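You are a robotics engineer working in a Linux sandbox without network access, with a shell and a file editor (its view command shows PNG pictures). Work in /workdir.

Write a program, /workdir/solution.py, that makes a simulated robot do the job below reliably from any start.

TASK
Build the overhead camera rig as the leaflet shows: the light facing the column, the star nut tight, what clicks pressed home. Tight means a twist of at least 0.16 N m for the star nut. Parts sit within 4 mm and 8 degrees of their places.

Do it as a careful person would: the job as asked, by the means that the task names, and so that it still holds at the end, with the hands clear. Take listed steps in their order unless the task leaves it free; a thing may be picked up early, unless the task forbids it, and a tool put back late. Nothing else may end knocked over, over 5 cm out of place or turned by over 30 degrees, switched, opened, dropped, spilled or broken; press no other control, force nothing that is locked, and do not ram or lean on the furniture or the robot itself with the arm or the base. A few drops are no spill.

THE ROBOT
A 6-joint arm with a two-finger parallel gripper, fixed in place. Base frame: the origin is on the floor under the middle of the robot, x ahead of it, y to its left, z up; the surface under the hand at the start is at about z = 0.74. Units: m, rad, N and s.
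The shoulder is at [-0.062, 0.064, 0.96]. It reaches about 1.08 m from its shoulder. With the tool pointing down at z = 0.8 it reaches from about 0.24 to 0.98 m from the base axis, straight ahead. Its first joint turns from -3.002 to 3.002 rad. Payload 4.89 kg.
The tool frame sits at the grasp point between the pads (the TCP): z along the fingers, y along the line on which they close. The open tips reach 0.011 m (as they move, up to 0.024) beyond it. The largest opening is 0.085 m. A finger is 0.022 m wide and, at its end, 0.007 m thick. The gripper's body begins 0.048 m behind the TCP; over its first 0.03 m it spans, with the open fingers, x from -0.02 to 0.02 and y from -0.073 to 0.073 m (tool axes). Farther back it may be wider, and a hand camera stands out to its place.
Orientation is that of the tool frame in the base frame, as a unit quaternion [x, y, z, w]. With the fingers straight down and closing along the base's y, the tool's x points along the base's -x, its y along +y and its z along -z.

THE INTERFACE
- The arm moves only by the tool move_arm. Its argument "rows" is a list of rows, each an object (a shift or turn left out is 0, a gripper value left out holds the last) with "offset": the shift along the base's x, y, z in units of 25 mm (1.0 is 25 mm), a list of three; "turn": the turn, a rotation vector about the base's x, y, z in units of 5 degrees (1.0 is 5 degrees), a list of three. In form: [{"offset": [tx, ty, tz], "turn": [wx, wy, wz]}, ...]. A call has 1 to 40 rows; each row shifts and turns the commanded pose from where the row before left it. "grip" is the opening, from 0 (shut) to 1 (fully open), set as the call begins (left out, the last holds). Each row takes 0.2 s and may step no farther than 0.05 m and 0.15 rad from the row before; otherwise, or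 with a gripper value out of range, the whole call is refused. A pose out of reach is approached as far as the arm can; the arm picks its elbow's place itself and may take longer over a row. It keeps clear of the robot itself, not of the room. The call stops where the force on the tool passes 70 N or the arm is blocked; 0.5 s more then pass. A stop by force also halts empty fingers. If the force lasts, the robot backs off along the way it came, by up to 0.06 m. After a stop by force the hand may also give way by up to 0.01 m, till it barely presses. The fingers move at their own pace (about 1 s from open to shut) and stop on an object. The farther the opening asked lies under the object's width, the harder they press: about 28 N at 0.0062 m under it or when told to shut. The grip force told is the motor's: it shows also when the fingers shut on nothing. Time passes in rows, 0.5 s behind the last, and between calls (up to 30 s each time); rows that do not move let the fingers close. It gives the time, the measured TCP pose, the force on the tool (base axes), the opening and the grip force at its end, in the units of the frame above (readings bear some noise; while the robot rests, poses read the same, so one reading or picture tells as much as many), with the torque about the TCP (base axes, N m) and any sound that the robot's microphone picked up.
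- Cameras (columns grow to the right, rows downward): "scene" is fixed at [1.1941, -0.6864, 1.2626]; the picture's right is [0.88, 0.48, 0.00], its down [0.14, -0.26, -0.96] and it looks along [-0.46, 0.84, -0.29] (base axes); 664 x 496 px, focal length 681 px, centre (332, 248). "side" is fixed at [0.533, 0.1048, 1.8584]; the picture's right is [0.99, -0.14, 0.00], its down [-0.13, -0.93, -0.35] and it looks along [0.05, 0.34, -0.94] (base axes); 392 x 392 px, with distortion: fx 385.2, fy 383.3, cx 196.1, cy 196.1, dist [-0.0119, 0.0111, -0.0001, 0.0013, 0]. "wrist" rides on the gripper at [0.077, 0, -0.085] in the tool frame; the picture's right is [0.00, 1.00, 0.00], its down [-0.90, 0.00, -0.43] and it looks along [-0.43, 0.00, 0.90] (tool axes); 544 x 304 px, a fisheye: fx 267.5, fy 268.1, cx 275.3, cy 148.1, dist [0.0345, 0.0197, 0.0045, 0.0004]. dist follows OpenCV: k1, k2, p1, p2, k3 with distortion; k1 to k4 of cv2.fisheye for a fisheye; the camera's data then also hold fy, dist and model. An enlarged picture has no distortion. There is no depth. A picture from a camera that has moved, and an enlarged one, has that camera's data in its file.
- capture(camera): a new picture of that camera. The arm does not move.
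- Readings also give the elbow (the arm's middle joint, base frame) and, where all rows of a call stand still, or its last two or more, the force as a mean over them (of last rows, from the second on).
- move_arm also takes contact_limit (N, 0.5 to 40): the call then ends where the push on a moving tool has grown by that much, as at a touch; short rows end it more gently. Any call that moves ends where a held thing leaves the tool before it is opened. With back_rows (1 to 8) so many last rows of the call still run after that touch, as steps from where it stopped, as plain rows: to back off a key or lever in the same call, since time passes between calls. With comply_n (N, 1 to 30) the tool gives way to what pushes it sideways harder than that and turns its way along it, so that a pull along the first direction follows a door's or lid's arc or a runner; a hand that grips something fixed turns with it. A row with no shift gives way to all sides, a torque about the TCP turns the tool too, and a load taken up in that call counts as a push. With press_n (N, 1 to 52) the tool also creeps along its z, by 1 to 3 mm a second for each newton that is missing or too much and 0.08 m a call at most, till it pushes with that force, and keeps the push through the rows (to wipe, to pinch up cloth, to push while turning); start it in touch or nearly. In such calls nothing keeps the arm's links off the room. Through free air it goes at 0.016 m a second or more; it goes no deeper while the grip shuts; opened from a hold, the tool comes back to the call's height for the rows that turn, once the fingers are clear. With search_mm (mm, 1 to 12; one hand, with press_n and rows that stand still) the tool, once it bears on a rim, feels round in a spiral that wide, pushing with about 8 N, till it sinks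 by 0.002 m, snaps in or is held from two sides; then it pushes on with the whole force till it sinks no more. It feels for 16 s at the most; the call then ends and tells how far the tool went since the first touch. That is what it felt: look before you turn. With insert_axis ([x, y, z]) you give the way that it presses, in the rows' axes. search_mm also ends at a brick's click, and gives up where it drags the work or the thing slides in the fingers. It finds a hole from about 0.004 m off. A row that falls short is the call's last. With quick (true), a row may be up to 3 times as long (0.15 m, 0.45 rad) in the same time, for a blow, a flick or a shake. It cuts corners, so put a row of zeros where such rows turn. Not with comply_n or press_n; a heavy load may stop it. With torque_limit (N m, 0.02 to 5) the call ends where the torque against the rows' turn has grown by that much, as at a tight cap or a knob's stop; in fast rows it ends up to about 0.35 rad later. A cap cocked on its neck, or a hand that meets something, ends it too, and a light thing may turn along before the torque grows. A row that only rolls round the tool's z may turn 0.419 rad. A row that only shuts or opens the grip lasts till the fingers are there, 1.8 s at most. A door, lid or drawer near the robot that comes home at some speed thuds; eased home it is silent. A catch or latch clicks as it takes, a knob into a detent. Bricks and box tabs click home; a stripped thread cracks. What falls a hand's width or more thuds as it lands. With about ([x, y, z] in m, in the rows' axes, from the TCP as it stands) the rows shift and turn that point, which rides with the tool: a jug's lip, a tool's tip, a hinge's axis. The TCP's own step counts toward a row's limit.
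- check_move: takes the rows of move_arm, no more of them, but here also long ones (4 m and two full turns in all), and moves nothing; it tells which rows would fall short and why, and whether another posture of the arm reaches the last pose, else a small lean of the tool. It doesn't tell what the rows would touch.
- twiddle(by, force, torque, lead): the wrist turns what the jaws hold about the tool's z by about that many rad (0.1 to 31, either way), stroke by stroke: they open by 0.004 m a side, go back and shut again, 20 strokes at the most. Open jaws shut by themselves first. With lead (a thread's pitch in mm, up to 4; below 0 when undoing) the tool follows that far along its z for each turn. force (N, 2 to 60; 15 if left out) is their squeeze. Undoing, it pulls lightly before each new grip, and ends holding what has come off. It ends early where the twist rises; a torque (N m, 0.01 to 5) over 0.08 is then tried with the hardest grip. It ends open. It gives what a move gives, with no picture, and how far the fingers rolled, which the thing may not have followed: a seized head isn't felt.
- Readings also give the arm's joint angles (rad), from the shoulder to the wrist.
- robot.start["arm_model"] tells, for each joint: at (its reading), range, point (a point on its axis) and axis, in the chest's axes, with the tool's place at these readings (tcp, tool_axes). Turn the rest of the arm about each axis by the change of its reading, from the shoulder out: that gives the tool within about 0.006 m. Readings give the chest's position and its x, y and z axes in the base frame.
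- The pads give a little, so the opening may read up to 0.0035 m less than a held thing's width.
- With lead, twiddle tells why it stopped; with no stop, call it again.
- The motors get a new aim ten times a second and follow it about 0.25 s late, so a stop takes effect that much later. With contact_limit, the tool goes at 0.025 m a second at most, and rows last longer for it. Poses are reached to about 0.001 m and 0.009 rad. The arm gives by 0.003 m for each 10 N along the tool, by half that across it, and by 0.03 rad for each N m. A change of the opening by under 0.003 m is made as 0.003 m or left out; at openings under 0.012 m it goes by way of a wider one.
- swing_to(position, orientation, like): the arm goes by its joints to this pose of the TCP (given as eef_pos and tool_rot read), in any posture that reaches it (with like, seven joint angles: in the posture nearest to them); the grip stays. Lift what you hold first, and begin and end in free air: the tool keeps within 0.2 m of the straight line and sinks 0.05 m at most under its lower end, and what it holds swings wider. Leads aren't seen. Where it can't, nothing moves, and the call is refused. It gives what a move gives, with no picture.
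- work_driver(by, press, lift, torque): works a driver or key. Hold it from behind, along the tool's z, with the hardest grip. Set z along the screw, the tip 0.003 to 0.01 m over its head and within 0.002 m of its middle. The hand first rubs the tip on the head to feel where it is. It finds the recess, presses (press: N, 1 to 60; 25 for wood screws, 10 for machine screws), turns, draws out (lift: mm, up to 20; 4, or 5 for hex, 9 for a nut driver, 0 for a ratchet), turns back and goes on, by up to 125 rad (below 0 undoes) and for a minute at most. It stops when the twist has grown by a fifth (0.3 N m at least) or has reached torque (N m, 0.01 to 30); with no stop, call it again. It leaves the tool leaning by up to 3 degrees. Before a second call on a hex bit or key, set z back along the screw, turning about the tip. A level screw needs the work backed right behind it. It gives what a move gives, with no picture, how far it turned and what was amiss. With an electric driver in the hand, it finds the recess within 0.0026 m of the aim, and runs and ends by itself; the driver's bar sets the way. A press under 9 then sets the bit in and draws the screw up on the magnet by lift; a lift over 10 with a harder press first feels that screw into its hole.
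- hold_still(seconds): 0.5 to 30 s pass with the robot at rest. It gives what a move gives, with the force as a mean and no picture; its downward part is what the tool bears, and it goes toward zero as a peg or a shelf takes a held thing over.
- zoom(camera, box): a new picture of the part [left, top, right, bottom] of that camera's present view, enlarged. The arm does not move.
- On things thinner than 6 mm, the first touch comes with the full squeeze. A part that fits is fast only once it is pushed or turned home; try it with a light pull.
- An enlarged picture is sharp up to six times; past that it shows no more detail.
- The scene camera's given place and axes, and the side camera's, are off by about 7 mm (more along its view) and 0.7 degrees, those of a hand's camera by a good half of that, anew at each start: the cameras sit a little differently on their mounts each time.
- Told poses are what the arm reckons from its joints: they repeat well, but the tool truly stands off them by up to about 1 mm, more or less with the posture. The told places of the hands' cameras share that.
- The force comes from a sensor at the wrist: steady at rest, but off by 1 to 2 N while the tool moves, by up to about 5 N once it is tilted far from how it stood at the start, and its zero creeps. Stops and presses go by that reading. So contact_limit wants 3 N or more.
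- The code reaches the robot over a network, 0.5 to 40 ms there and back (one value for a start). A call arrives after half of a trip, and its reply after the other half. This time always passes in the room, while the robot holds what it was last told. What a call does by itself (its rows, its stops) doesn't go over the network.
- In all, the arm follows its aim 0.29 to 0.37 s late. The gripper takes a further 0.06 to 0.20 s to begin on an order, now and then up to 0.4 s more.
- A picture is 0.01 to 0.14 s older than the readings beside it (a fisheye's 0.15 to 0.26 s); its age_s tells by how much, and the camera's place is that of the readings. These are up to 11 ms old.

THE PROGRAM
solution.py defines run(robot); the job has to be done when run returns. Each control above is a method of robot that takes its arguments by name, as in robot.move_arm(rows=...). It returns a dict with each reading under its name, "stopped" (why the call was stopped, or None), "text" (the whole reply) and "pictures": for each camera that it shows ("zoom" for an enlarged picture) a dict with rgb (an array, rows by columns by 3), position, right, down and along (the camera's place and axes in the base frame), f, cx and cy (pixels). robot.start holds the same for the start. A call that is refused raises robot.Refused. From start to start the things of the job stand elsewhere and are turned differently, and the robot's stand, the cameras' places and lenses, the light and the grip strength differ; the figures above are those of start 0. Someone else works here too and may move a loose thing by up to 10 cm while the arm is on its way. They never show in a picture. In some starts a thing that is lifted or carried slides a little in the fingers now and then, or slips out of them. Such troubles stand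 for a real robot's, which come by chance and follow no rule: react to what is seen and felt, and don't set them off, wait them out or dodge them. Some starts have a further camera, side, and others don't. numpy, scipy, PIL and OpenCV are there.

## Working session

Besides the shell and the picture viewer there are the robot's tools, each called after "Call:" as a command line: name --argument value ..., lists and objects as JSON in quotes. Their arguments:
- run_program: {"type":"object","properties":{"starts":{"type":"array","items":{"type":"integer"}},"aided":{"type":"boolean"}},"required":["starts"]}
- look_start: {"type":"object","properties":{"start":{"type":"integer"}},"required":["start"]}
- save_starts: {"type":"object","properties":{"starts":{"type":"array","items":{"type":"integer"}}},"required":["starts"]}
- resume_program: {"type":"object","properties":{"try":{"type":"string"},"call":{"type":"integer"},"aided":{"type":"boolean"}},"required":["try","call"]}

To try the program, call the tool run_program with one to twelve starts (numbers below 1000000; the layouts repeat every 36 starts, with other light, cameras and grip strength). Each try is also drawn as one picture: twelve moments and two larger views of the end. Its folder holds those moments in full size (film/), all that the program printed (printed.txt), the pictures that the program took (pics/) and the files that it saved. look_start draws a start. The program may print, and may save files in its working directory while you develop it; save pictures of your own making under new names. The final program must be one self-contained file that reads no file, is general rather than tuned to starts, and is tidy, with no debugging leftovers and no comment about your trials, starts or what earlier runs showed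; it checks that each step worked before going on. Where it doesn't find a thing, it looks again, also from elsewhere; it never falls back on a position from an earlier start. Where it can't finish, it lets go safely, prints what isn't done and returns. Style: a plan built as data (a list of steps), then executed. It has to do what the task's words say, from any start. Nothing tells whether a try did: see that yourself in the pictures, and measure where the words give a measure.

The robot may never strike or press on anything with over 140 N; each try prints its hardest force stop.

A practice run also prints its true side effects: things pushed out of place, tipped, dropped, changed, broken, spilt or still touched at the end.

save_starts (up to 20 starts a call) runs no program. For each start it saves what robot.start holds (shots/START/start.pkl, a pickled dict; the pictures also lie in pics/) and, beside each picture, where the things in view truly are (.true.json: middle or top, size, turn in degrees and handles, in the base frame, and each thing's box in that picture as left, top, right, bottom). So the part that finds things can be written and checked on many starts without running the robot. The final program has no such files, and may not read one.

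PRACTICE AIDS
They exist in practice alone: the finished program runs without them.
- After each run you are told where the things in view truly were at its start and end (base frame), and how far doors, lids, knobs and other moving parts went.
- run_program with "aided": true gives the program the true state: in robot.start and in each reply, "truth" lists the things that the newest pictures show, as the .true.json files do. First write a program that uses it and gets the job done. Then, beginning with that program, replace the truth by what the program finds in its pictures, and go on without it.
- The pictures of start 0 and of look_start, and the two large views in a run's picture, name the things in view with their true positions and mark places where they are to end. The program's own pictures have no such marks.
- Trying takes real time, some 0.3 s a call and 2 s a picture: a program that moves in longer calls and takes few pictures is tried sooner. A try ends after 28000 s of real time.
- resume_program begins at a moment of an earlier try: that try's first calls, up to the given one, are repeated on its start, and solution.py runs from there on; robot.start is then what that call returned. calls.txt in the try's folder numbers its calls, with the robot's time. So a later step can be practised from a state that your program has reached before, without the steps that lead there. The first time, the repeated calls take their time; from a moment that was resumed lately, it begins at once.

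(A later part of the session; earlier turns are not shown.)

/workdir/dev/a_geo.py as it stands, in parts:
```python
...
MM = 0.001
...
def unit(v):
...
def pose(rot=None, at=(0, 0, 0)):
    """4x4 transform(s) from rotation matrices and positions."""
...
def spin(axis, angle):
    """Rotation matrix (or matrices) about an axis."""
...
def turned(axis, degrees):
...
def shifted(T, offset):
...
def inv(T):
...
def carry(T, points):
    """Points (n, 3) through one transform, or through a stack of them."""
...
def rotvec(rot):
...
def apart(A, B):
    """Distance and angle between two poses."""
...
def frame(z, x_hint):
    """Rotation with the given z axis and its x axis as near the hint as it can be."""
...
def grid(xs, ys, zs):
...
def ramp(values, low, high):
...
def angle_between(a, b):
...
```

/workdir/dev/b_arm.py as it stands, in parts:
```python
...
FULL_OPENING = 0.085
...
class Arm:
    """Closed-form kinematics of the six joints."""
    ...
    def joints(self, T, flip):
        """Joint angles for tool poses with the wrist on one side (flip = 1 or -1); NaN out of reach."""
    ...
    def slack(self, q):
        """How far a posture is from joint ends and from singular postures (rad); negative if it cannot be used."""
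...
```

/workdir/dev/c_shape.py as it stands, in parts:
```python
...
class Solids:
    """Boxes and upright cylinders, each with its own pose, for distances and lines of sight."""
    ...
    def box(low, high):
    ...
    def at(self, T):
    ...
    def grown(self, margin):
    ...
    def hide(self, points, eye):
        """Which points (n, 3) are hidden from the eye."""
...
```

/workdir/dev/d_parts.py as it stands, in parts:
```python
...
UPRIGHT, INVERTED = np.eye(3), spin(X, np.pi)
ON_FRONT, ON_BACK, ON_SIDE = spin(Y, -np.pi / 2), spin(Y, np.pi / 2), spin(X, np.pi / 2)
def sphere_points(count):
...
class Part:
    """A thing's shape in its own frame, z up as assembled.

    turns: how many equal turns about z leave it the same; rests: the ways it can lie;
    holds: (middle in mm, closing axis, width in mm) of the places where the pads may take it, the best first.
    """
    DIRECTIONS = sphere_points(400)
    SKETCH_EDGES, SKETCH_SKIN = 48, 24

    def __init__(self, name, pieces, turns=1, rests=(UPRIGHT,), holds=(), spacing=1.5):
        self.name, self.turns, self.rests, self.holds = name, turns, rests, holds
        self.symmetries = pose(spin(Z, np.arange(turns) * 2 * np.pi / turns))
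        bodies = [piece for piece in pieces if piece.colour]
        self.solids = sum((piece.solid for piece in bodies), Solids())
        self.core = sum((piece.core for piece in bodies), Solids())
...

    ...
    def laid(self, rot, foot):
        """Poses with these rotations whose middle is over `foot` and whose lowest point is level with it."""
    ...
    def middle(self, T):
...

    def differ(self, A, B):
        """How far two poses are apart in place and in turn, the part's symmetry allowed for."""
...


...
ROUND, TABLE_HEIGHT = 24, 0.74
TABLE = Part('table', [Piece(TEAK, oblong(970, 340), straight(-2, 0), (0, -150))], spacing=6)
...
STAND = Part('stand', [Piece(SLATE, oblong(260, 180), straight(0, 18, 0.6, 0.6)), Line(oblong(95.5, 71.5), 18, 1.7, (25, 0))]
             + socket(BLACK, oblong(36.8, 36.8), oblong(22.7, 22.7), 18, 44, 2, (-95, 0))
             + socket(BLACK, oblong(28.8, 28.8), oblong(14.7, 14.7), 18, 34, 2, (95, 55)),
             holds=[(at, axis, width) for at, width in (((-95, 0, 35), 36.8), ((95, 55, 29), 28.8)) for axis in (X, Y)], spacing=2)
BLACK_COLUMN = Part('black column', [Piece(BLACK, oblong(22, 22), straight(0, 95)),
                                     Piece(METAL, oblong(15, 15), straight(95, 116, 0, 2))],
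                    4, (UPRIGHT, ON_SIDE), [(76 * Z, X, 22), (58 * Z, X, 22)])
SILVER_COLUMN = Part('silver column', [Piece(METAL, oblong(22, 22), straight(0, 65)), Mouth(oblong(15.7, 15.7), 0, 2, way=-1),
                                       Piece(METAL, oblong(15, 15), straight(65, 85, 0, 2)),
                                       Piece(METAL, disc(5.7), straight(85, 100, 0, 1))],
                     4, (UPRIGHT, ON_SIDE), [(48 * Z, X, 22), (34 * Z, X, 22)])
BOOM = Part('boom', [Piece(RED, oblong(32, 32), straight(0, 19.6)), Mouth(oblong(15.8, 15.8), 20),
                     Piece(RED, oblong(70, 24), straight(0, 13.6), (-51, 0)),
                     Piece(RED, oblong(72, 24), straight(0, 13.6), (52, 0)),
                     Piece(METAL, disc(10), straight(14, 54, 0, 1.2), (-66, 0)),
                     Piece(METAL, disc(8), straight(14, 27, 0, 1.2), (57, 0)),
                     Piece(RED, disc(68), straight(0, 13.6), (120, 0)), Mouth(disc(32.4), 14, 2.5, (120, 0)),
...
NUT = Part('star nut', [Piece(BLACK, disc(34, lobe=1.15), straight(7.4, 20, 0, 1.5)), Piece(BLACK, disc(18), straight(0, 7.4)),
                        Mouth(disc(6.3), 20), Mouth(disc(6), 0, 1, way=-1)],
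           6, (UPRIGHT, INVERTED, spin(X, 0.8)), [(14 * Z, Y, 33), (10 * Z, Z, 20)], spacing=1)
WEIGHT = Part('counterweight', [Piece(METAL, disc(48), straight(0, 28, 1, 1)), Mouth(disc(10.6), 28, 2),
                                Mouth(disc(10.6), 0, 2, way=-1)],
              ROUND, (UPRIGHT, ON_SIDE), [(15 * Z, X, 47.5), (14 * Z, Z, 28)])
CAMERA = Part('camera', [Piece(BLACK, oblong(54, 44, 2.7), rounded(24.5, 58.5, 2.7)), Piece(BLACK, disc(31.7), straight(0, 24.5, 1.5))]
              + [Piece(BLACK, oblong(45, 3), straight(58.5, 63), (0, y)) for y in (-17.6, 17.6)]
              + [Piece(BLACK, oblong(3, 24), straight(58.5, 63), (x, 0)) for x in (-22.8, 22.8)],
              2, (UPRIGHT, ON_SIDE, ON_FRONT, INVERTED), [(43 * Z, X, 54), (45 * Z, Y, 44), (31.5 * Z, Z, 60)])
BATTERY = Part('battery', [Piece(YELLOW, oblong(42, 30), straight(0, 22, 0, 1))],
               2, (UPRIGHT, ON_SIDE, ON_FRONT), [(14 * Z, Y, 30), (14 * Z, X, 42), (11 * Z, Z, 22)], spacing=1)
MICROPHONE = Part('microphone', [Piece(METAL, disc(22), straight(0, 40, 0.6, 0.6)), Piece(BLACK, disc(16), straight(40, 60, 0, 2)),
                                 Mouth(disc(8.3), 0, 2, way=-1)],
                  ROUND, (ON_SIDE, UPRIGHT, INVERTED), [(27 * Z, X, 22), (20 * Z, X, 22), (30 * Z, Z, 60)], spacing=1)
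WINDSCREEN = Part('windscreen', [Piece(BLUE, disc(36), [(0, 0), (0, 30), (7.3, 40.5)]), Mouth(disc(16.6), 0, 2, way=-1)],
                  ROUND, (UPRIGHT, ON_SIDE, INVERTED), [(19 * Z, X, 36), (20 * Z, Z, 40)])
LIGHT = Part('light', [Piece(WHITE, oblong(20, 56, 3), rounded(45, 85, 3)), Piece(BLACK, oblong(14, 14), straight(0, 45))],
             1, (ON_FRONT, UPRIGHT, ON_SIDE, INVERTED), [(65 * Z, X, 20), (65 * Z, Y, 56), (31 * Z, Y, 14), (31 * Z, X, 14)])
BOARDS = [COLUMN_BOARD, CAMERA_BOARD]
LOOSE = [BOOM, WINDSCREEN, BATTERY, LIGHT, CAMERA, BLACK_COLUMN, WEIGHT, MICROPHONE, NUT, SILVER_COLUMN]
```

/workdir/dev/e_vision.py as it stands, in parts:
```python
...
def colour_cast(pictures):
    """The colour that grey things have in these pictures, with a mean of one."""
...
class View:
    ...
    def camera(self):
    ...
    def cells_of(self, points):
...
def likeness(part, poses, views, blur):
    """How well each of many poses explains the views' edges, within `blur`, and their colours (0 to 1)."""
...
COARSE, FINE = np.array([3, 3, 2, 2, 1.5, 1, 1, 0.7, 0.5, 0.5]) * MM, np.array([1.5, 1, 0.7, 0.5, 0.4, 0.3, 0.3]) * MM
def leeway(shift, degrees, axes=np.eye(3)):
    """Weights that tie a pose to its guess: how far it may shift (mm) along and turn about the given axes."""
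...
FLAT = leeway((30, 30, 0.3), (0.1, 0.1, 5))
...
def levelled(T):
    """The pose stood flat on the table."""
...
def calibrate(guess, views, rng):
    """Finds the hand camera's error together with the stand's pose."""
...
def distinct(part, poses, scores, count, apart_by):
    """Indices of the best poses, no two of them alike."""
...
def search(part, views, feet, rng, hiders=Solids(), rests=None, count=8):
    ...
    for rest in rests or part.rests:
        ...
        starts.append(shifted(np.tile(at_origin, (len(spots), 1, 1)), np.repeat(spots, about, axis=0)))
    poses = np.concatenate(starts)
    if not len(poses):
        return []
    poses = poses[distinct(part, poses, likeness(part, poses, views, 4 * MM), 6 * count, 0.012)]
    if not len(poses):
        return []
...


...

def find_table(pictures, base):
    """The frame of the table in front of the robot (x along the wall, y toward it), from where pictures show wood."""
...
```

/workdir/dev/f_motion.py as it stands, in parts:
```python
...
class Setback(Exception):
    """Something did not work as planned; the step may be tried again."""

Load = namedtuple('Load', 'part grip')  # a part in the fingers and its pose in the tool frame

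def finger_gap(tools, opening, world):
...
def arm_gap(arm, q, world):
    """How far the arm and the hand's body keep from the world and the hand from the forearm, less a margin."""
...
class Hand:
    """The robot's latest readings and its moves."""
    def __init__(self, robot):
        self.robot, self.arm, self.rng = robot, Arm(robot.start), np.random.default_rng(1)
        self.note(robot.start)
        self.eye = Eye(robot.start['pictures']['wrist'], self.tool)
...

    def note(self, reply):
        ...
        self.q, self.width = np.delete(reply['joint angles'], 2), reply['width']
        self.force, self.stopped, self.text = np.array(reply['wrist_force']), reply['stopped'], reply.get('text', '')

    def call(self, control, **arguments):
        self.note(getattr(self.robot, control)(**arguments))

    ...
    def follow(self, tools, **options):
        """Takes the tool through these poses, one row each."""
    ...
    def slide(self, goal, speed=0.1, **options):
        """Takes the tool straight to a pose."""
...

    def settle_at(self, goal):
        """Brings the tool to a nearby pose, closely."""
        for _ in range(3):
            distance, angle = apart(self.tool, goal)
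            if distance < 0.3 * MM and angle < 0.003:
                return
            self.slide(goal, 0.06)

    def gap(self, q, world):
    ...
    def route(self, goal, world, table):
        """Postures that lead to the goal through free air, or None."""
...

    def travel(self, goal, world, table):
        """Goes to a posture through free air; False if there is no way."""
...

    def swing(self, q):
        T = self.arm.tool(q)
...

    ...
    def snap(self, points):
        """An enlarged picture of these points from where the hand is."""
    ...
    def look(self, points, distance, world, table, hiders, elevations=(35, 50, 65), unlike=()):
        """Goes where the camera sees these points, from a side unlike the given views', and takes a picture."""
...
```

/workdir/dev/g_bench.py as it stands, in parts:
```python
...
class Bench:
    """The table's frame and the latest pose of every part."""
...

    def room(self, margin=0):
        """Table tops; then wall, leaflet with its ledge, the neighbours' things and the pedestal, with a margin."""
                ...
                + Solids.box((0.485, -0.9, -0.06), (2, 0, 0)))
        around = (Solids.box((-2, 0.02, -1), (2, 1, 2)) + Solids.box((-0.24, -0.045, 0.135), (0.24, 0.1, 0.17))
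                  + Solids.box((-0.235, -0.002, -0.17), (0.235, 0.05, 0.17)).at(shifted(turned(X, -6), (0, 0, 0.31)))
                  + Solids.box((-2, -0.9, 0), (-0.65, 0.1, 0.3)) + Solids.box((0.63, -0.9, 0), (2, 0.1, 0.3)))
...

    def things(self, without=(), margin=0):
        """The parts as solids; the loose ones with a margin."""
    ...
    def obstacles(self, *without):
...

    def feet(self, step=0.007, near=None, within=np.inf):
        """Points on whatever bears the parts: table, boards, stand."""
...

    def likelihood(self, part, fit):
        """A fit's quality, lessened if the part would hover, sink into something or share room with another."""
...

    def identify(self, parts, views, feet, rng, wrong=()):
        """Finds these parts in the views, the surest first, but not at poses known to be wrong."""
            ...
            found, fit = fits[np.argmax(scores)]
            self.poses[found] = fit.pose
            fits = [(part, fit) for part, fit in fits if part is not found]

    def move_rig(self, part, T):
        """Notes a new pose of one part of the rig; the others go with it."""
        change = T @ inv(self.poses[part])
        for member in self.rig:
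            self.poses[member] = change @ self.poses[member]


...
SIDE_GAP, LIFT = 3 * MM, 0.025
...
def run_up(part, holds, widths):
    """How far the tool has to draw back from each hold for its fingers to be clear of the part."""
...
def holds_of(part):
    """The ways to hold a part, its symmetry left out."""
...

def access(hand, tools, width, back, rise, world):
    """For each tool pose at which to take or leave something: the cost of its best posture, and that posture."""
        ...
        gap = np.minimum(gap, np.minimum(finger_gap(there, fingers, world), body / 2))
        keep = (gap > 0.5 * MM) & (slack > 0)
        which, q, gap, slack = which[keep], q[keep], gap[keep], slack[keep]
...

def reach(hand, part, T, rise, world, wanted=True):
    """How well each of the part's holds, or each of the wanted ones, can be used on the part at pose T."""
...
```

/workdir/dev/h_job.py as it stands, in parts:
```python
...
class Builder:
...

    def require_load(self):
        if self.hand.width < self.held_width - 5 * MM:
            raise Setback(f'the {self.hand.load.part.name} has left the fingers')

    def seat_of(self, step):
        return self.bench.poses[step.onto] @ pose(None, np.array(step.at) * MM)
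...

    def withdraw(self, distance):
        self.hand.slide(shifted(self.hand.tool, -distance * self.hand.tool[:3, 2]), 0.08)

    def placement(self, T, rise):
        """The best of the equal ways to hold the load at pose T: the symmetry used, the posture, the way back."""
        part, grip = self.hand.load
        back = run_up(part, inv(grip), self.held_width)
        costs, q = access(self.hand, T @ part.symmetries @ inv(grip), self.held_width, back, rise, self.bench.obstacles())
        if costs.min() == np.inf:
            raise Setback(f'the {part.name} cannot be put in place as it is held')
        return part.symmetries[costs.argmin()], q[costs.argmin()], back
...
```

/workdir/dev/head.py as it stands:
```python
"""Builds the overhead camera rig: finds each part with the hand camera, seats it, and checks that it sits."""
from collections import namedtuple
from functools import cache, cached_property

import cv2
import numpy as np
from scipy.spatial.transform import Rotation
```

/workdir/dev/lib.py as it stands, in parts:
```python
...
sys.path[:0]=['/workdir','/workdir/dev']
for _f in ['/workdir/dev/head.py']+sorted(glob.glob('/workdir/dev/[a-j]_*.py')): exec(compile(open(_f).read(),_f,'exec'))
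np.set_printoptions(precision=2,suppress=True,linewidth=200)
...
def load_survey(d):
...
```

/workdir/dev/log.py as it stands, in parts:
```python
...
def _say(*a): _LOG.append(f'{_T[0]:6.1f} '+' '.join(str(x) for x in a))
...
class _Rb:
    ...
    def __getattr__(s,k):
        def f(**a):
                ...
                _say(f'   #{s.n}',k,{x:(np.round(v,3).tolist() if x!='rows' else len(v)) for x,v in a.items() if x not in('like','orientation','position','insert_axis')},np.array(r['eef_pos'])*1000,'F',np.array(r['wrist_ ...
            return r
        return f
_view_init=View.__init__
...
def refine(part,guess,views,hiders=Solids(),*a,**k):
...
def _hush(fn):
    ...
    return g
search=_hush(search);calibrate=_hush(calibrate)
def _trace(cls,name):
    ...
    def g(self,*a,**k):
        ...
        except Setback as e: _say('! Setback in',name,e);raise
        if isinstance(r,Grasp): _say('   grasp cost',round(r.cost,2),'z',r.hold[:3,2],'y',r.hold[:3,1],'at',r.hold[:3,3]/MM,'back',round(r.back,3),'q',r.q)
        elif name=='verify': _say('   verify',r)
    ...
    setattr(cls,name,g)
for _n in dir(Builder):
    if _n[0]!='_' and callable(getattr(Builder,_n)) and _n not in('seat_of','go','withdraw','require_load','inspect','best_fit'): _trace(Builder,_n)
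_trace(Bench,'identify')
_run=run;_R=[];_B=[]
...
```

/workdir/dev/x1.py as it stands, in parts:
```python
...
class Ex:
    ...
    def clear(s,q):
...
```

View /tmp/m.png

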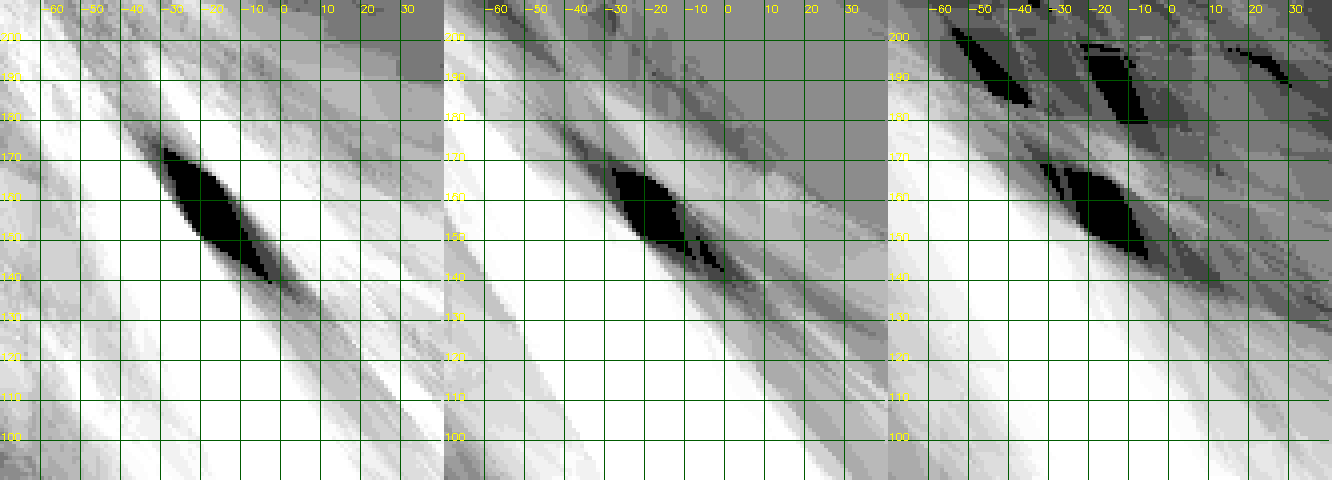

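```bash
cd /workdir && python3 - <<'E'
p='dev/g_bench.py';s=open(p).read()
s=s.replace("Solids.box((-0.24, -0.045, 0.135), (0.24, 0.1, 0.17))","Solids.box((-0.24, -0.026, 0.147), (0.24, 0.1, 0.17))").replace("(-0.235, -0.002, -0.17), (0.235, 0.05, 0.17)","(-0.235, -0.002, -0.16), (0.235, 0.05, 0.17)")
a=s.index("    def feet(");b=s.index("    def likelihood")
s=s[:a]+'''    def floor(self, points):
        """The points set down on whatever bears the parts: table, boards or stand."""
        bearers, points = self.things(without=LOOSE), points * (1, 1, 0) + TABLE_HEIGHT * Z
        heights = [height * (bearers.distance(points + (height - MM) * Z) < 0) for height in (8 * MM, 18 * MM)]
        return points + np.maximum(*heights)[..., None] * Z

    def feet(self, step=0.007, near=None, within=np.inf):
        """Points where something may rest."""
        points = carry(self.table, grid(np.arange(-0.62, 0.62, step), np.arange(-0.36, 0.02, step), [0]))
        return self.floor(points if near is None else points[np.linalg.norm((points - near)[:, :2], axis=1) < within])

    def free_spots(self, part, near, keep_out=Solids()):
        """Two level places, well apart and away from the table's edge, with the most room around them."""
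        feet = self.floor(carry(self.table, grid(np.arange(-0.42, 0.43, 0.015), np.arange(-0.265 + part.radius, -0.07, 0.012), [0])))
        rim = self.floor(feet[:, None] + spin(Z, np.arange(12) * np.pi / 6)[..., 0] * (part.radius + 5 * MM))
        feet = feet[(np.ptp(rim[..., 2], axis=1) < MM) & (keep_out.distance(feet) > part.radius + 0.01)]
        others = np.concatenate([carry(T, other.hull) for other, T in self.poses.items() if other is not part]) - feet[:, None]
        room = np.linalg.norm(others[..., :2], axis=-1) + 2 * np.maximum(0.025 - others[..., 2], 0) + (others[..., 2] < 3 * MM)
        room = np.minimum(room.min(axis=1), 0.02 - 0.7 * carry(inv(self.table), feet)[:, 1])
        worth, spots = np.minimum(room, 0.12) - 0.05 * np.linalg.norm(feet - near, axis=1) - (room < part.radius + 0.01), []
        while len(spots) < 2 and (worth > -0.5).any():
            spots.append(feet[worth.argmax()])
            worth[np.linalg.norm(feet - spots[-1], axis=1) < 0.12] = -1
        return spots

'''+s[b:]
s=s.replace('''            self.poses[found] = fit.pose
''','''            self.poses[found] = found.righted(fit.pose)
''')
s=s.replace('''    def move_rig(self, part, T):
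        """Notes a new pose of one part of the rig; the others go with it."""
        change = T @ inv(self.poses[part])
''','''    def move_rig(self, T):
        """Notes a new pose of the stand; what is built on it goes with it."""
        change = T @ inv(self.poses[STAND])
''')
s=s.replace('''    def room(self''','''    def seat(self, step):
        """The pose at which the step's part belongs."""
        return self.poses[step.onto] @ pose(None, np.array(step.at) * MM)

    def room(self''',1)
open(p,'w').write(s)

p='dev/d_parts.py';s=open(p).read()
s=s.replace('''    def differ(self''','''    def righted(self, T):
        """For a part that is the same either way up, the pose in which it is upright."""
        return T @ pose(INVERTED, self.centre - INVERTED @ self.centre) if self.reversible and T[2, 2] < 0 else T

    def aligned(self, T, other):
        """Of the poses in which the part looks as at T, the one turned most like the other pose."""
        if self.turns == ROUND:
            return pose(frame(T[:3, 2], other[:3, 0]), T[:3, 3])
        equals = T @ self.symmetries
        return equals[(equals[:, :3, 0] @ other[:3, 0]).argmax()]

    def differ(self''')
s=s.replace("holds=(), spacing=1.5):\n        self.name, self.turns, self.rests, self.holds = name, turns, rests, holds","holds=(), spacing=1.5, reversible=False, squash=0):\n        self.name, self.turns, self.rests, self.holds = name, turns, rests, holds\n        self.reversible, self.squash = reversible, squash * MM")
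s=s.replace("the best first.\n","the best first;\n    reversible: it looks the same either way up; squash: for a soft part, how far (mm) the pads may press it in.\n")
s=s.replace("(14 * Z, Z, 28)])","(14 * Z, Z, 28)], reversible=True)").replace("(11 * Z, Z, 22)], spacing=1)","(11 * Z, Z, 22)], spacing=1, reversible=True)").replace("(20 * Z, Z, 40)])","(20 * Z, Z, 40)], squash=4)")
s=s.replace("(ON_FRONT, UPRIGHT, ON_SIDE, INVERTED), [(65","(ON_FRONT, UPRIGHT, ON_SIDE, INVERTED, ON_BACK), [(65")
open(p,'w').write(s)

p='dev/e_vision.py';s=open(p).read()
s=s.replace('''    poses = np.concatenate(starts)
    if not len(poses):
        return []
    poses = poses[distinct(part, poses, likeness(part, poses, views, 4 * MM), 6 * count, 0.012)]
''','''    return sift(part, np.concatenate(starts), views, rng, hiders, count)


def scattered(part, T, rng, shift, degrees, axes=np.eye(3), count=6000):
    """Random poses around T, shifted (mm) along and turned about the given axes through the part's middle."""
    size = rng.random((count, 1))
    turn = Rotation.from_rotvec(rng.normal(size=(count, 3)) * size * np.radians(degrees) @ axes.T).as_matrix()
    rot = turn @ T[:3, :3]
    return pose(rot, part.middle(T) + rng.normal(size=(count, 3)) * size * shift * MM @ axes.T - rot @ part.centre)


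def sift(part, poses, views, rng, hiders, count):
    """The best fits that grow from many rough poses."""
    if len(poses):
        poses = poses[distinct(part, poses, likeness(part, poses, views, 4 * MM), 6 * count, 0.012)]
''')
s=s.replace('''def find_table(''','''def light_vote(T, views, hiders):
    """Positive if the views show the light's yellow dots on its -x face, negative if on the other; 0 if they don't tell."""
    vote = 0
    for view in views:
        eye = view.camera[:3, 3]
        facing = unit(eye - LIGHT.middle(T)) @ T[:3, 0]
        points = carry(T, MM * grid([10.5 * np.sign(facing)], np.linspace(-21, 21, 25), np.linspace(52, 78, 16)))
        cells = view.cells_of(points)
        shown = (view.clear[cells] > 0) & ~hiders.hide(points, eye)
        if abs(facing) > 0.25 and shown.mean() > 0.5:
            red, _, blue = view.rgb[cells][shown].T + 12.0
            dotted = np.ptp(np.percentile(np.log(red / blue), (25, 90))) > 0.2
            vote += -facing if dotted else 0.6 * facing
    return vote


def find_table(''')
open(p,'w').write(s)

p='dev/f_motion.py';s=open(p).read()
s=s.replace("""Load = namedtuple('Load', 'part grip')  # a part in the fingers and its pose in the tool frame""","""Load = namedtuple('Load', 'part grip width')  # a part in the fingers, its pose in the tool frame, the opening that holds it""")
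s=s.replace('''        self.robot, self.arm, self.rng = robot, Arm(robot.start), np.random.default_rng(1)
''','''        self.robot, self.arm, self.rng, self.sounds = robot, Arm(robot.start), np.random.default_rng(1), []
''')
s=s.replace('''        self.force, self.stopped, self.text = np.array(reply['wrist_force']), reply['stopped'], reply.get('text', '')
''','''        self.force, self.torque = np.array(reply['wrist_force']), np.array(reply['ft_torque'])
        self.squeeze, self.stopped = reply['gripper_force'], reply.get('stopped')
        self.sounds += re.findall(r'\\w+', ' '.join(re.findall(r'heard: (.*)', reply.get('text', ''))))

    def holds_load(self):
        return self.squeeze > 2 and self.width > self.load.width / 2
''')
s=s.replace('''    def settle_at(''','''    def roll(self, angle, pace, lead=0, **options):
        """Turns the tool about its own axis, by `pace` a row, and advances it by `lead` a turn."""
        angles = np.linspace(0, angle, min(int(np.ceil(abs(angle) / pace)), 40) + 1)[1:]
        self.follow(self.tool @ pose(spin(Z, angles), np.outer(angles, Z) * lead / 2 / np.pi), **options)

    def settle_at(''')
s=s.replace('''        for _ in range(3):
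            distance, angle = apart(self.tool, goal)
            if distance < 0.3 * MM and angle < 0.003:
                return
            self.slide(goal, 0.06)
''','''        for _ in range(2):
            distance, angle = apart(self.tool, goal)
            if distance > 0.5 * MM or angle > 0.006:
                self.slide(goal, 0.04)
''')
a=s.index("    def travel(");b=s.index("    def swing(")
s=s[:a]+'''    def way_out(self, q, world):
        """A posture with more room, a short straight way from q; None if q has room or there is none."""
        T, gap = self.arm.tool(q), self.gap(q, world)
        if gap > 0.012:
            return None
        lengths, ways = np.linspace(0.005, 0.06, 12), np.r_[sphere_points(120)[:70], [Z, -T[:3, 2]]]
        options = self.arm.joints(pose(T[:3, :3], T[:3, 3] + ways[:, None] * lengths[:, None]), np.sign(q[4]))
        usable = (self.arm.slack(options) > 0) & (np.abs(options - q).max(axis=-1) < 0.6)
        gaps = np.where(usable, self.gap(np.where(usable[..., None], options, q), world), -1)
        worth = np.where(np.minimum.accumulate(gaps, axis=1) > gap - 0.5 * MM, np.minimum(gaps, 0.02) - 0.08 * lengths, -1)
        return options.reshape(-1, 6)[worth.argmax()] if worth.max() > gap else None

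    def travel(self, goal, world, table):
        """Goes to a posture through free air, feeling its way out of and into tight places; False if there is no way."""
        exit, entry = self.way_out(self.q, world), self.way_out(goal, world)
        if exit is not None:
            self.feel_to(self.arm.tool(exit))
        path = self.route(goal if entry is None else entry, world, table)
        if path is None or not all(self.swing(q) for q in path):
            return False
        if entry is not None:
            self.feel_to(self.arm.tool(goal))
        return True

    def feel_to(self, goal, limit=8):
        """Slides to a pose; on meeting something, backs off a little."""
        start = self.tool
        self.slide(goal, 0.025, contact_limit=limit)
        if self.stopped:
            reason = self.stopped
            self.slide(shifted(self.tool, 0.5 * (start - self.tool)[:3, 3]), 0.04)
            raise Setback(f'the hand was stopped: {reason}')

'''+s[b:]
open(p,'w').write(s)
p='dev/head.py';s=open(p).read()
s=s.replace("from collections import namedtuple","import re\nfrom collections import namedtuple\nfrom copy import copy")
open(p,'w').write(s)
E
cat > dev/h_plan.py <<'E'


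# ---------------------------------------------------------------- the plan

# at: where the part's origin ends on the part that takes it (mm); depth: how far it goes in (mm);
# force: the hardest push (N); clicks: it is heard going home; twist: for the nut, what it is tightened to (N m)
Step = namedtuple('Step', 'part onto at depth force clicks twist', defaults=[False, 0])
PLAN = [
    Step(BLACK_COLUMN, STAND, (-95, 0, 18), 26, 34, clicks=True),
    Step(SILVER_COLUMN, BLACK_COLUMN, (0, 0, 95), 21, 34, clicks=True),
    Step(BOOM, SILVER_COLUMN, (0, 0, 65), 35, 34),
    Step(NUT, SILVER_COLUMN, (0, 0, 85), 15, 4, twist=0.25),
    Step(WEIGHT, BOOM, (-66, 0, 14), 40, 26),
    Step(CAMERA, BOOM, (120, 0, -10.5), 24.5, 26),
    Step(BATTERY, CAMERA, (0, 0, 58.5), 4.5, 26),
    Step(MICROPHONE, BOOM, (57, 0, 14), 13, 30, clicks=True),
    Step(WINDSCREEN, MICROPHONE, (0, 0, 40), 20, 14),
    Step(LIGHT, STAND, (95, 55, 18), 16, 34, clicks=True),
]
HOVER, PITCH, REGRASP = 0.01, 1 * MM, 2.0
Transfer = namedtuple('Transfer', 'cost hold width back q stopover')  # stopover: where to set the part down, if not at its seat


def seat_costs(hand, bench, step):
    """The cost of each hold for putting the step's part in place."""
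    costs = reach(hand, step.part, bench.seat(step), step.depth * MM + HOVER, bench.obstacles(step.part)).costs
    return np.where(holds_of(step.part).poses[:, 2, 2] > -0.99, np.inf, costs) if step.twist else costs


def stopovers(hand, bench, part, near, keep_out=Solids()):
    """Poses in which the part may be set down, and for each the costs of the holds."""
    poses, costs, world = [], [], bench.obstacles(part)
    for spot in bench.free_spots(part, near, keep_out):
        for rest in part.rests:
            level, on_end = np.abs(rest[2]).max() > 0.99, abs(rest[2, 2]) > 0.99
            for degrees in range(0, 360 // part.turns if on_end else 360, 45) if level else ():
                poses.append(part.laid(bench.table[:3, :3] @ spin(Z, np.radians(degrees)) @ rest, spot))
                rolls = part.turns == ROUND and not on_end
                costs.append(reach(hand, part, poses[-1], LIFT, world).costs + 0.8 * rolls)
    return poses, np.reshape(costs, (len(poses), len(holds_of(part).costs)))


def plan_transfer(hand, bench, part, final=None, keep_out=Solids(), whim=0.0):
    """How to take a part next: for its seat, given the holds' final costs, directly or by stopovers; else just to set it aside."""
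    holds, T = holds_of(part), bench.poses[part]
    here = reach(hand, part, T, LIFT, bench.obstacles(part))
    first = here.costs + whim * hand.rng.random(len(here.costs))
    totals, places = [first + (np.inf if final is None else final)], [None]
    if totals[0].min() > first.min() + REGRASP + (0 if final is None else final.min()) or 2 + REGRASP < totals[0].min():
        poses, costs = stopovers(hand, bench, part, part.middle(T), keep_out)
        onward = np.zeros(len(poses))
        if final is not None and poses:
            onward = (costs + final).min(axis=1)
            hops = np.array([(costs + row).min(axis=1) for row in costs]) + REGRASP
            for _ in range(3):
                onward = np.minimum(onward, (hops + onward).min(axis=1))
        totals, places = totals + list(first + costs + onward[:, None] + REGRASP), places + poses
    place, k = np.unravel_index(np.argmin(totals), np.shape(totals))
    return Transfer(totals[place][k], here.poses[k], holds.widths[k], holds.backs[k], here.q[k], places[place])


def awkwardness(hand, bench, stand, bound):
    """How hard the remaining steps would be with the stand at this pose; infinite once it passes the bound."""
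    trial = copy(bench)
    trial.poses = {part: T for part, T in bench.poses.items() if part in bench.rig + BOARDS}
    trial.move_rig(stand)
    steps, total = [step for step in PLAN if step.part not in bench.rig], 0
    for step in steps:
        trial.poses[step.part] = seat = trial.seat(step)
        way = np.concatenate([carry(shifted(seat, rise * Z), step.part.hull) for rise in (0, step.depth * MM + HOVER)])
        total += 6 * ramp(bench.room().distance(way).min(), 12 * MM, 0) ** 2
    for step in steps[::-1]:
        if total < bound:
            total += max(seat_costs(hand, trial, step).min() - 1, 0)
        del trial.poses[step.part]
    return total if total < bound else np.inf


def between(A, B, shares):
    """Poses on the straight way from A to B."""
    return pose(spin(rotvec(B[:3, :3] @ A[:3, :3].T), shares) @ A[:3, :3], A[:3, 3] + np.outer(shares, B[:3, 3] - A[:3, 3]))


def plan_shift(hand, bench):
    """The least shift of the stand that leaves room to build, if one is needed: its goal, what it sweeps, the parts in its way."""
    now, table = bench.poses[STAND], bench.table
    best, shift = awkwardness(hand, bench, now, np.inf), None
    moves = grid(np.array([0, -25, 25]) * MM, np.arange(0, -0.121, -0.015), np.radians([0, -14, 14, -28, 28, -45, 45, -70, 70]))
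    prices = 1.5 + 20 * np.hypot(moves[:, 0], moves[:, 1]) + 3 * np.abs(moves[:, 2])
    picks = reach(hand, STAND, now, 0, bench.obstacles(STAND)).costs
    fixed = bench.room() + bench.things(without=LOOSE + [STAND])
    outline = STAND.points[STAND.points[:, 2] < 2 * MM][::3] + 5 * MM * Z
    for k in np.argsort(prices)[1:]:
        if prices[k] >= best:
            break
        goal = shifted(pose(spin(Z, moves[k, 2]) @ now[:3, :3], now[:3, 3]), table[:3, :3] @ (*moves[k, :2], 0))
        way = between(now, goal, np.linspace(0, 1, 9))
        gaps = fixed.distance(carry(way, outline)).min(axis=1)
        if (inv(table) @ goal)[1, 3] < -0.25 or gaps.min() < min(gaps[0] - MM, 3 * MM):
            continue
        swept = sum((STAND.solids.at(T) for T in way), Solids())
        blockers = [part for part, T in bench.poses.items()
                    if part in LOOSE and part not in bench.rig and swept.distance(carry(T, part.hull)).min() < 4 * MM]
        price = prices[k] + REGRASP * len(blockers)
        total = price + awkwardness(hand, bench, goal, best - price)
        if total < best and (picks + reach(hand, STAND, goal, 0, bench.obstacles(*bench.rig, *blockers)).costs).min() < np.inf:
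            best, shift = total, (goal, swept, blockers)
    return shift
E
git -C /workdir status >/dev/null 2>&1; mv dev/h_job.py dev/old_job.txt
cat > dev/i_eyes.py <<'E'


# ---------------------------------------------------------------- looking at the work

GOOD_FIT, ON_RIG = 0.42, leeway(3, (0.5, 0.5, 3))


class Scout:
    """Finds and measures things with the hand camera, and keeps the bench's notes up to date."""

    def __init__(self, hand, bench):
        self.hand, self.bench, self.rng = hand, bench, hand.rng
        self.overview, self.wrong = [], []

    def caution(self, height, margin):
        """The room, with everything on the table up to this height taken as filled."""
        return self.bench.room(margin) + Solids.box((-0.6, -0.35, 0), (0.6, 0, height)).at(self.bench.table)

    def survey(self, world):
        """Overlapping views of the whole table, from other sides than the last time."""
        hand, table, views = self.hand, self.bench.table, []
        for x in np.linspace(-0.48, 0.48, 7) * (-1 if (inv(table) @ hand.tool)[0, 3] > 0 else 1):
            patch = carry(table, grid(x + np.linspace(-0.15, 0.15, 4), np.linspace(-0.33, 0.015, 5), [0.01]))
            view = hand.look(patch, 0.37, world, table, self.bench.hiders(*LOOSE), (62, 72, 82), views[-1:] + self.overview)
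            views += [view] if view else []
        if not views:
            raise Setback('there is no way to see the table')
        self.overview = views
        return views

    def explore(self):
        """Finds the table, the stand, the hand camera's error and every part."""
        hand, bench = self.hand, self.bench
        hand.grip(FULL_OPENING)
        views = self.survey(self.caution(0.13, 0.025))
        hand.eye.cast = colour_cast([view.rgb for view in views])
        rough = find_table([view.picture for view in views], hand.arm.base).pose
        bench.table = refine(TABLE, rough, views, blurs=np.r_[10, 8, 6, 4, 3, 2] * MM, tie=FLAT).pose
        fits = search(STAND, views, bench.feet(0.008, bench.table[:3, 3], 0.5), self.rng, count=3)
        if not fits:
            raise Setback('the stand is not to be seen')
        stand, close = fits[0], []
        points = carry(stand.pose, grid(np.linspace(-0.11, 0.11, 4), np.linspace(-0.06, 0.06, 3), [0.03]))
        for _ in range(8):
            view = hand.look(points, 0.24, self.caution(0.13, 0.01), bench.table, bench.room(), (45, 60, 80), close)
            close += [view] if view else []
            if len(close) >= 5:
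                stand = calibrate(stand.pose, close, self.rng)
                if stand.quality > 0.62:
                    break
        if len(close) < 5 or stand.quality < 0.55:
            hand.eye.error = np.zeros(6)
            raise Setback('the views of the stand do not agree')
        bench.table = levelled(refine(TABLE, bench.table, views, blurs=np.r_[6, 4, 3, 2] * MM, tie=FLAT).pose)
        bench.poses[STAND] = stand.pose
        for board in BOARDS:
            fits = search(board, views, bench.feet(0.012), self.rng, bench.hiders(), count=4)
            if fits:
                bench.poses[board] = refine(board, levelled(fits[0].pose), views, bench.hiders(), tie=FLAT).pose
        bench.identify(LOOSE, views, bench.feet(), self.rng)

    def look_around(self):
        """Finds the stand and all loose parts anew."""
        bench = self.bench
        self.hand.grip(FULL_OPENING)
        height = max(0.13, *(carry(bench.poses[part], part.hull)[:, 2].max() - TABLE_HEIGHT for part in bench.rig))
        views = self.survey(self.caution(height, 4 * MM))
        hiders = bench.room()
        noted = refine(STAND, bench.poses[STAND], views, hiders, tie=FLAT)
        feet = bench.feet(0.008, bench.poses[STAND][:3, 3], 0.15) * (1, 1, 0) + TABLE_HEIGHT * Z
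        found = max([noted] + search(STAND, views, feet, self.rng, hiders, count=3), key=lambda fit: fit.quality)
        bench.move_rig(noted.pose if noted.quality > 0.9 * found.quality else levelled(found.pose))
        bench.identify([part for part in LOOSE if part not in bench.rig], views, bench.feet(), self.rng, self.wrong)

    def inspect(self, part, points=None, count=2, unlike=()):
        """Close views of a part, or of some points in its frame, from different sides."""
        bench, views = self.bench, []
        if not self.hand.load and self.hand.width < FULL_OPENING - 3 * MM:
            self.hand.spread(bench.obstacles())
        points = carry(bench.poses[part], part.hull[::3] if points is None else points)
        distance = max(0.17, 1.1 * np.ptp(points, axis=0).max())
        for _ in range(count):
            view = self.hand.look(points, distance, bench.obstacles(), bench.table, bench.hiders(part), unlike=[*unlike, *views])
            views += [view] if view else []
        if not views:
            raise Setback(f'there is no way to see the {part.name}')
        return views

    def best_fit(self, part, views):
        """The part's pose near where it was noted, in whichever way it rests."""
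        bench = self.bench
        guess, hiders = bench.poses[part], bench.hiders(part)
        fits = [refine(part, guess, views, hiders)] + sift(part, scattered(part, guess, self.rng, 10, 25), views, self.rng, hiders, 2)
        fits += search(part, views, bench.feet(0.005, part.middle(guess), 0.04), self.rng, hiders, count=4)
        fit = max(fits, key=lambda fit: bench.likelihood(part, fit))
        return refine(part, part.righted(fit.pose), views, hiders, FINE)

    def locate(self, part):
        """Measures a loose part closely, and looks around again if it is not as noted; returns the views."""
        bench = self.bench
        for attempt in range(5):
            if part in bench.poses:
                views = self.inspect(part)
                fit = self.best_fit(part, views)
                if 0.6 * GOOD_FIT < fit.quality < GOOD_FIT:
                    bench.poses[part] = fit.pose
                    views = self.inspect(part, unlike=views)
                    fit = self.best_fit(part, views)
                if fit.quality > GOOD_FIT - 0.03 * attempt:
                    bench.poses[part] = fit.pose
                    return views + self.orient_light(views) if part is LIGHT else views
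                self.wrong = self.wrong[-2:] + [(part, bench.poses.pop(part))]
            self.look_around()
        self.wrong = []
        raise Setback(f'the {part.name} is not to be found')

    def orient_light(self, views):
        """Notes which of the light's faces has the dots; returns the further views that this took."""
        bench, more = self.bench, []
        for _ in range(4):
            vote = light_vote(bench.poses[LIGHT], views + more, bench.hiders(LIGHT))
            if abs(vote) > 0.2:
                bench.poses[LIGHT] = bench.poses[LIGHT] @ turned(Z, 180 * (vote < 0))
                return more
            more += self.inspect(LIGHT, count=1, unlike=views + more)
        raise Setback('neither face of the light is to be seen')

    def measure_stand(self):
        """Measures the stand and moves the notes of the whole rig with it."""
        bench = self.bench
        for _ in range(3):
            views = self.inspect(STAND, grid(np.linspace(-0.11, 0.11, 4), np.linspace(-0.07, 0.07, 3), [0.02]))
            hiders, guess = bench.hiders(STAND), bench.poses[STAND]
            fits = sift(STAND, scattered(STAND, guess, self.rng, (20, 20, 0), (0, 0, 10)), views, self.rng, hiders, 2)
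            fit = max((refine(STAND, levelled(T), views, hiders, tie=FLAT) for T in [guess] + [fit.pose for fit in fits]),
                      key=lambda fit: fit.quality)
            if fit.quality > 0.5:
                return bench.move_rig(fit.pose)
            self.look_around()
        raise Setback('the stand is not to be found')

    def measure_seat(self, step):
        """Measures the place that takes the step's part."""
        bench, base = self.bench, step.onto
        near = base.hull[np.linalg.norm(base.hull - (np.array(step.at) + step.depth * Z) * MM, axis=1) < 0.06]
        for attempt in range(2):
            fit = refine(base, bench.poses[base], self.inspect(base, near), bench.hiders(base), np.r_[COARSE, FINE[-3:]], ON_RIG)
            if fit.quality > GOOD_FIT - 0.1 and (attempt or base.differ(fit.pose, bench.poses[base])[0] < 3 * MM):
                bench.poses[base] = fit.pose
                return True
            if not attempt:
                self.measure_stand()
        return False

    def check_load(self, points=()):
        """Measures how the part sits in the fingers; returns the view, which also shows the given points."""
        hand, (part, grip, _) = self.hand, self.hand.load
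        hand.rest()
        hand.require_load()
        guess, hiders, blurs = hand.tool @ grip, self.bench.hiders(), np.r_[COARSE[2:], FINE[-3:]]
        near = carry(guess, part.hull[np.linalg.norm(carry(grip, part.hull), axis=1) < 0.09])
        view = hand.snap(np.concatenate([near, np.reshape(points, (-1, 3))]))
        tie = leeway((3, 0.5, 3), (0.7, 4, 0.7), grip[:3, :3].T)
        fit = refine(part, guess, [view], hiders, blurs, tie)
        slips = scattered(part, guess, self.rng, (10, 0, 10), (0, 25, 0), hand.tool[:3, :3])
        slips = slips[distinct(part, slips, likeness(part, slips, [view], 1.5 * MM), 5, 3 * MM)]
        for other in (refine(part, T, [view], hiders, blurs, tie) for T in slips):
            if other.quality > 1.15 * fit.quality + 0.03 and other.shown > 0.5 * fit.shown:
                fit = other
        hand.load = hand.load._replace(grip=inv(hand.tool) @ fit.pose)
        return view

    def misfit(self, step, T):
        """How a pose of the step's part lies to its seat: offset across, height, tilt, turn."""
        seat = self.bench.seat(step)
        relative = inv(seat) @ step.part.aligned(T, seat)
        turn = 0 if step.twist else abs(np.arctan2(relative[1, 0], relative[0, 0]))
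        return np.hypot(*relative[:2, 3]), relative[2, 3], angle_between(relative[:3, 2], Z), turn

    def sits(self, step, views):
        """Whether the views show the step's part in its seat; notes its pose."""
        bench, part, blurs = self.bench, step.part, np.r_[COARSE, FINE[-3:]]
        base = refine(step.onto, bench.poses[step.onto], views, bench.hiders(step.onto), blurs, ON_RIG)
        if base.quality > GOOD_FIT and base.shown > 60:
            bench.poses[step.onto] = base.pose
        seat, hiders = bench.seat(step), bench.hiders(part)
        starts = [seat @ turned(Z, degrees) for degrees in ((0, 20, 40) if step.twist else (0,))]
        home = max((refine(part, T, views, hiders, blurs, leeway(2, (1, 1, 5))) for T in starts), key=lambda fit: fit.quality)
        astray = sift(part, scattered(part, seat, self.rng, 8, 12), views, self.rng, hiders, 2)
        fit = max([home] + [fit._replace(quality=fit.quality / 1.2) for fit in astray], key=lambda fit: fit.quality)
        bench.poses[part] = part.righted(fit.pose) if step.twist else part.aligned(part.righted(fit.pose), seat)
        if part is LIGHT and light_vote(bench.poses[LIGHT], views, hiders) < -0.2:
            bench.poses[LIGHT] = bench.poses[LIGHT] @ turned(Z, 180)
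        across, height, tilt, turn = self.misfit(step, bench.poses[part])
        return fit.quality > 0.3 and np.hypot(across, height) < 3 * MM and max(tilt, turn) < np.radians(6.5)
E
cat > dev/j_job.py <<'E'


# ---------------------------------------------------------------- doing the work

class Builder:
    """Carries out the plan."""

    def __init__(self, robot):
        self.hand = hand = Hand(robot)
        pictures = robot.start['pictures']
        self.bench = Bench(find_table([pictures['scene'], pictures['wrist']], hand.arm.base).pose, hand.arm.base)
        self.scout, self.setbacks, self.planned_for = Scout(hand, self.bench), 0, None

    def go(self, tool, q):
        """Travels to a tool pose near the given posture."""
        goal = self.hand.arm.joints(tool, np.sign(q[4]))
        if self.hand.arm.slack(goal) < -0.03 or not self.hand.travel(goal, self.bench.obstacles(), self.bench.table):
            raise Setback('there is no free way')

    def opening_for(self, part, tool, width, back):
        """The widest useful opening with which the fingers pass freely to or from a hold."""
        way, world = shifted(np.tile(tool, (4, 1, 1)), -np.outer(np.linspace(0, back, 4), tool[:3, 2])), self.bench.obstacles(part)
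        openings = np.minimum(width + 2 * (SIDE_GAP + np.arange(5) * MM), FULL_OPENING)
        gaps = [min(finger_gap(way, opening, world).min(), (opening - width) / 2 - 3 * MM) for opening in openings]
        return openings[np.argmax(gaps + 0.05 * openings)]

    def take(self, part, transfer, views):
        """Shuts the fingers on a part, after a last look at it."""
        hand, bench = self.hand, self.bench
        tool = bench.poses[part] @ transfer.hold
        opening = self.opening_for(part, tool, transfer.width, transfer.back)
        hand.grip(opening)
        self.go(shifted(tool, -transfer.back * tool[:3, 2]), transfer.q)
        hand.rest()
        near = part.hull[np.linalg.norm(part.hull - transfer.hold[:3, 3], axis=1) < 0.1]
        view, hiders = hand.snap(carry(bench.poses[part], near)), bench.hiders(part)
        fit = refine(part, bench.poses[part], views + [view], hiders, FINE, leeway(3, 0.3 if part is STAND else 5))
        last = refine(part, fit.pose, [view], hiders, FINE[-1:])
        if last.quality < 0.55 * fit.quality and last.shown > 25:
            raise Setback(f'the {part.name} has moved')
        bench.poses[part], tool = fit.pose, fit.pose @ transfer.hold
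        hand.slide(shifted(tool, -(transfer.back - 0.008) * tool[:3, 2]), 0.05)
        hand.slide(tool, 0.02, contact_limit=6)
        if not hand.stopped:
            hand.grip(transfer.width - part.squash if part.squash else 0)
        if hand.stopped or hand.squeeze < 2 or abs(hand.width + part.squash - transfer.width) > 4.5 * MM:
            hand.grip(opening)
            hand.withdraw(transfer.back)
            raise Setback(f'the fingers did not get hold of the {part.name}')
        hand.load = Load(part, inv(hand.tool) @ bench.poses.pop(part), hand.width)

    def lift(self, height):
        self.hand.feel_to(shifted(self.hand.tool, height * Z), limit=15)
        self.scout.check_load()

    def release(self):
        """Lets go of the load where it is and draws back."""
        hand, (part, grip, width) = self.hand, self.hand.load
        back = run_up(part, inv(grip), width)
        self.bench.poses[part], hand.load = hand.tool @ grip, None
        hand.grip(self.opening_for(part, hand.tool, width + part.squash, back))
        hand.withdraw(back)

    def placement(self, T, rise):
        """Of the equal ways to bring the load to pose T, the best one's cost, turn and posture."""
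        part, grip, width = self.hand.load
        tools = T @ part.symmetries @ inv(grip)
        costs, q = access(self.hand, tools, width, run_up(part, inv(grip), width), rise, self.bench.obstacles(), least=-1.5 * MM)
        return costs.min(), part.symmetries[costs.argmin()], q[costs.argmin()]

    def hover(self, place, rise, points=()):
        """Brings the load over a pose, which `place` tells, measuring it on the way; returns its turn and the last view."""
        hand = self.hand
        for _ in range(3):
            cost, symmetry, q = self.placement(place(), rise)
            if cost == np.inf:
                break
            self.go(place() @ pose(None, rise * Z) @ symmetry @ inv(hand.load.grip), q)
            before, view = hand.load.grip, self.scout.check_load(points)
            distance, angle = hand.load.part.differ(before, hand.load.grip)
            if distance < 4 * MM and angle < 0.08:
                return symmetry, view
        raise Setback(f'the {hand.load.part.name} cannot be put there as it is held')

    def set_down(self, T):
        hand, spot = self.hand, T
        up = inv(T)[:3, :3] @ Z
        cost, symmetry, q = self.placement(T, LIFT)
        if cost == np.inf:
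            raise Setback(f'the {hand.load.part.name} cannot be set down as it is held')
        self.go(shifted(T, LIFT * Z) @ symmetry @ inv(hand.load.grip), q)
        self.scout.check_load()
        hand.settle_at(shifted(T, 8 * MM * Z) @ symmetry @ inv(hand.load.grip))
        hand.slide(shifted(hand.tool, -14 * MM * Z), 0.005, contact_limit=3)
        hand.require_load()
        self.release()

    def height(self, step):
        """How far the load is above its seat."""
        return (inv(self.bench.seat(step)) @ self.hand.tool @ self.hand.load.grip)[2, 3]

    def insert(self, step):
        """Brings the load to its seat and feels it in."""
        hand, bench, depth = self.hand, self.bench, step.depth * MM
        mouth = carry(bench.seat(step), grid([-0.02, 0.02], [-0.02, 0.02], [depth - 0.02, depth]))
        symmetry, view = self.hover(lambda: bench.seat(step), depth + HOVER, mouth)
        hiders = bench.hiders(step.onto) + step.part.solids.at(hand.tool @ hand.load.grip)
        fit = refine(step.onto, bench.poses[step.onto], [view], hiders, FINE, leeway(0.7, 0.2))
        if fit.quality > 0.4:
            bench.poses[step.onto] = fit.pose
        seat = bench.seat(step)

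        def tool_at(height):
            return seat @ pose(None, height * Z) @ symmetry @ inv(hand.load.grip)

        hand.settle_at(tool_at(depth + 3 * MM))
        hand.slide(tool_at(max(depth - 7 * MM, -2 * MM)), 0.005, contact_limit=4)
        hand.require_load()
        if hand.stopped and self.height(step) > max(depth - 5 * MM, 2.5 * MM):
            hand.call('move_arm', rows=[{}] * 3, press_n=9, search_mm=4, insert_axis=(-seat[:3, 2]).tolist())
            hand.require_load()
            if self.height(step) > depth - 1.5 * MM:
                hand.slide(shifted(hand.tool, HOVER * Z), 0.03)
                raise Setback(f'the {step.part.name} did not find its way in')

    def press(self, step):
        """Pushes the load home, harder and harder until it clicks."""
        hand, down = self.hand, -self.bench.seat(step)[:3, 2]
        if self.height(step) > 2 * MM:
            hand.slide(shifted(hand.tool, (self.height(step) + MM) * down), 0.01, contact_limit=4)
        for force in np.arange(6, step.force + 1, 4) if not step.twist else ():
            if 'snap' in hand.sounds:
                break
            hand.call('move_arm', rows=[{}] * 4, press_n=float(force), insert_axis=down.tolist())
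        hand.require_load()

    def free_roll(self, opening):
        """The range of the last joint within which the hand can turn where it is."""
        hand = self.hand
        q = np.tile(hand.q, (121, 1))
        q[:, 5] = np.linspace(hand.arm.low[5] + 0.1, hand.arm.high[5] - 0.1, len(q))
        world = self.bench.obstacles(BOOM, SILVER_COLUMN)
        blocked = q[np.minimum(arm_gap(hand.arm, q, world), finger_gap(hand.arm.tool(q), opening, world)) < 2 * MM, 5]
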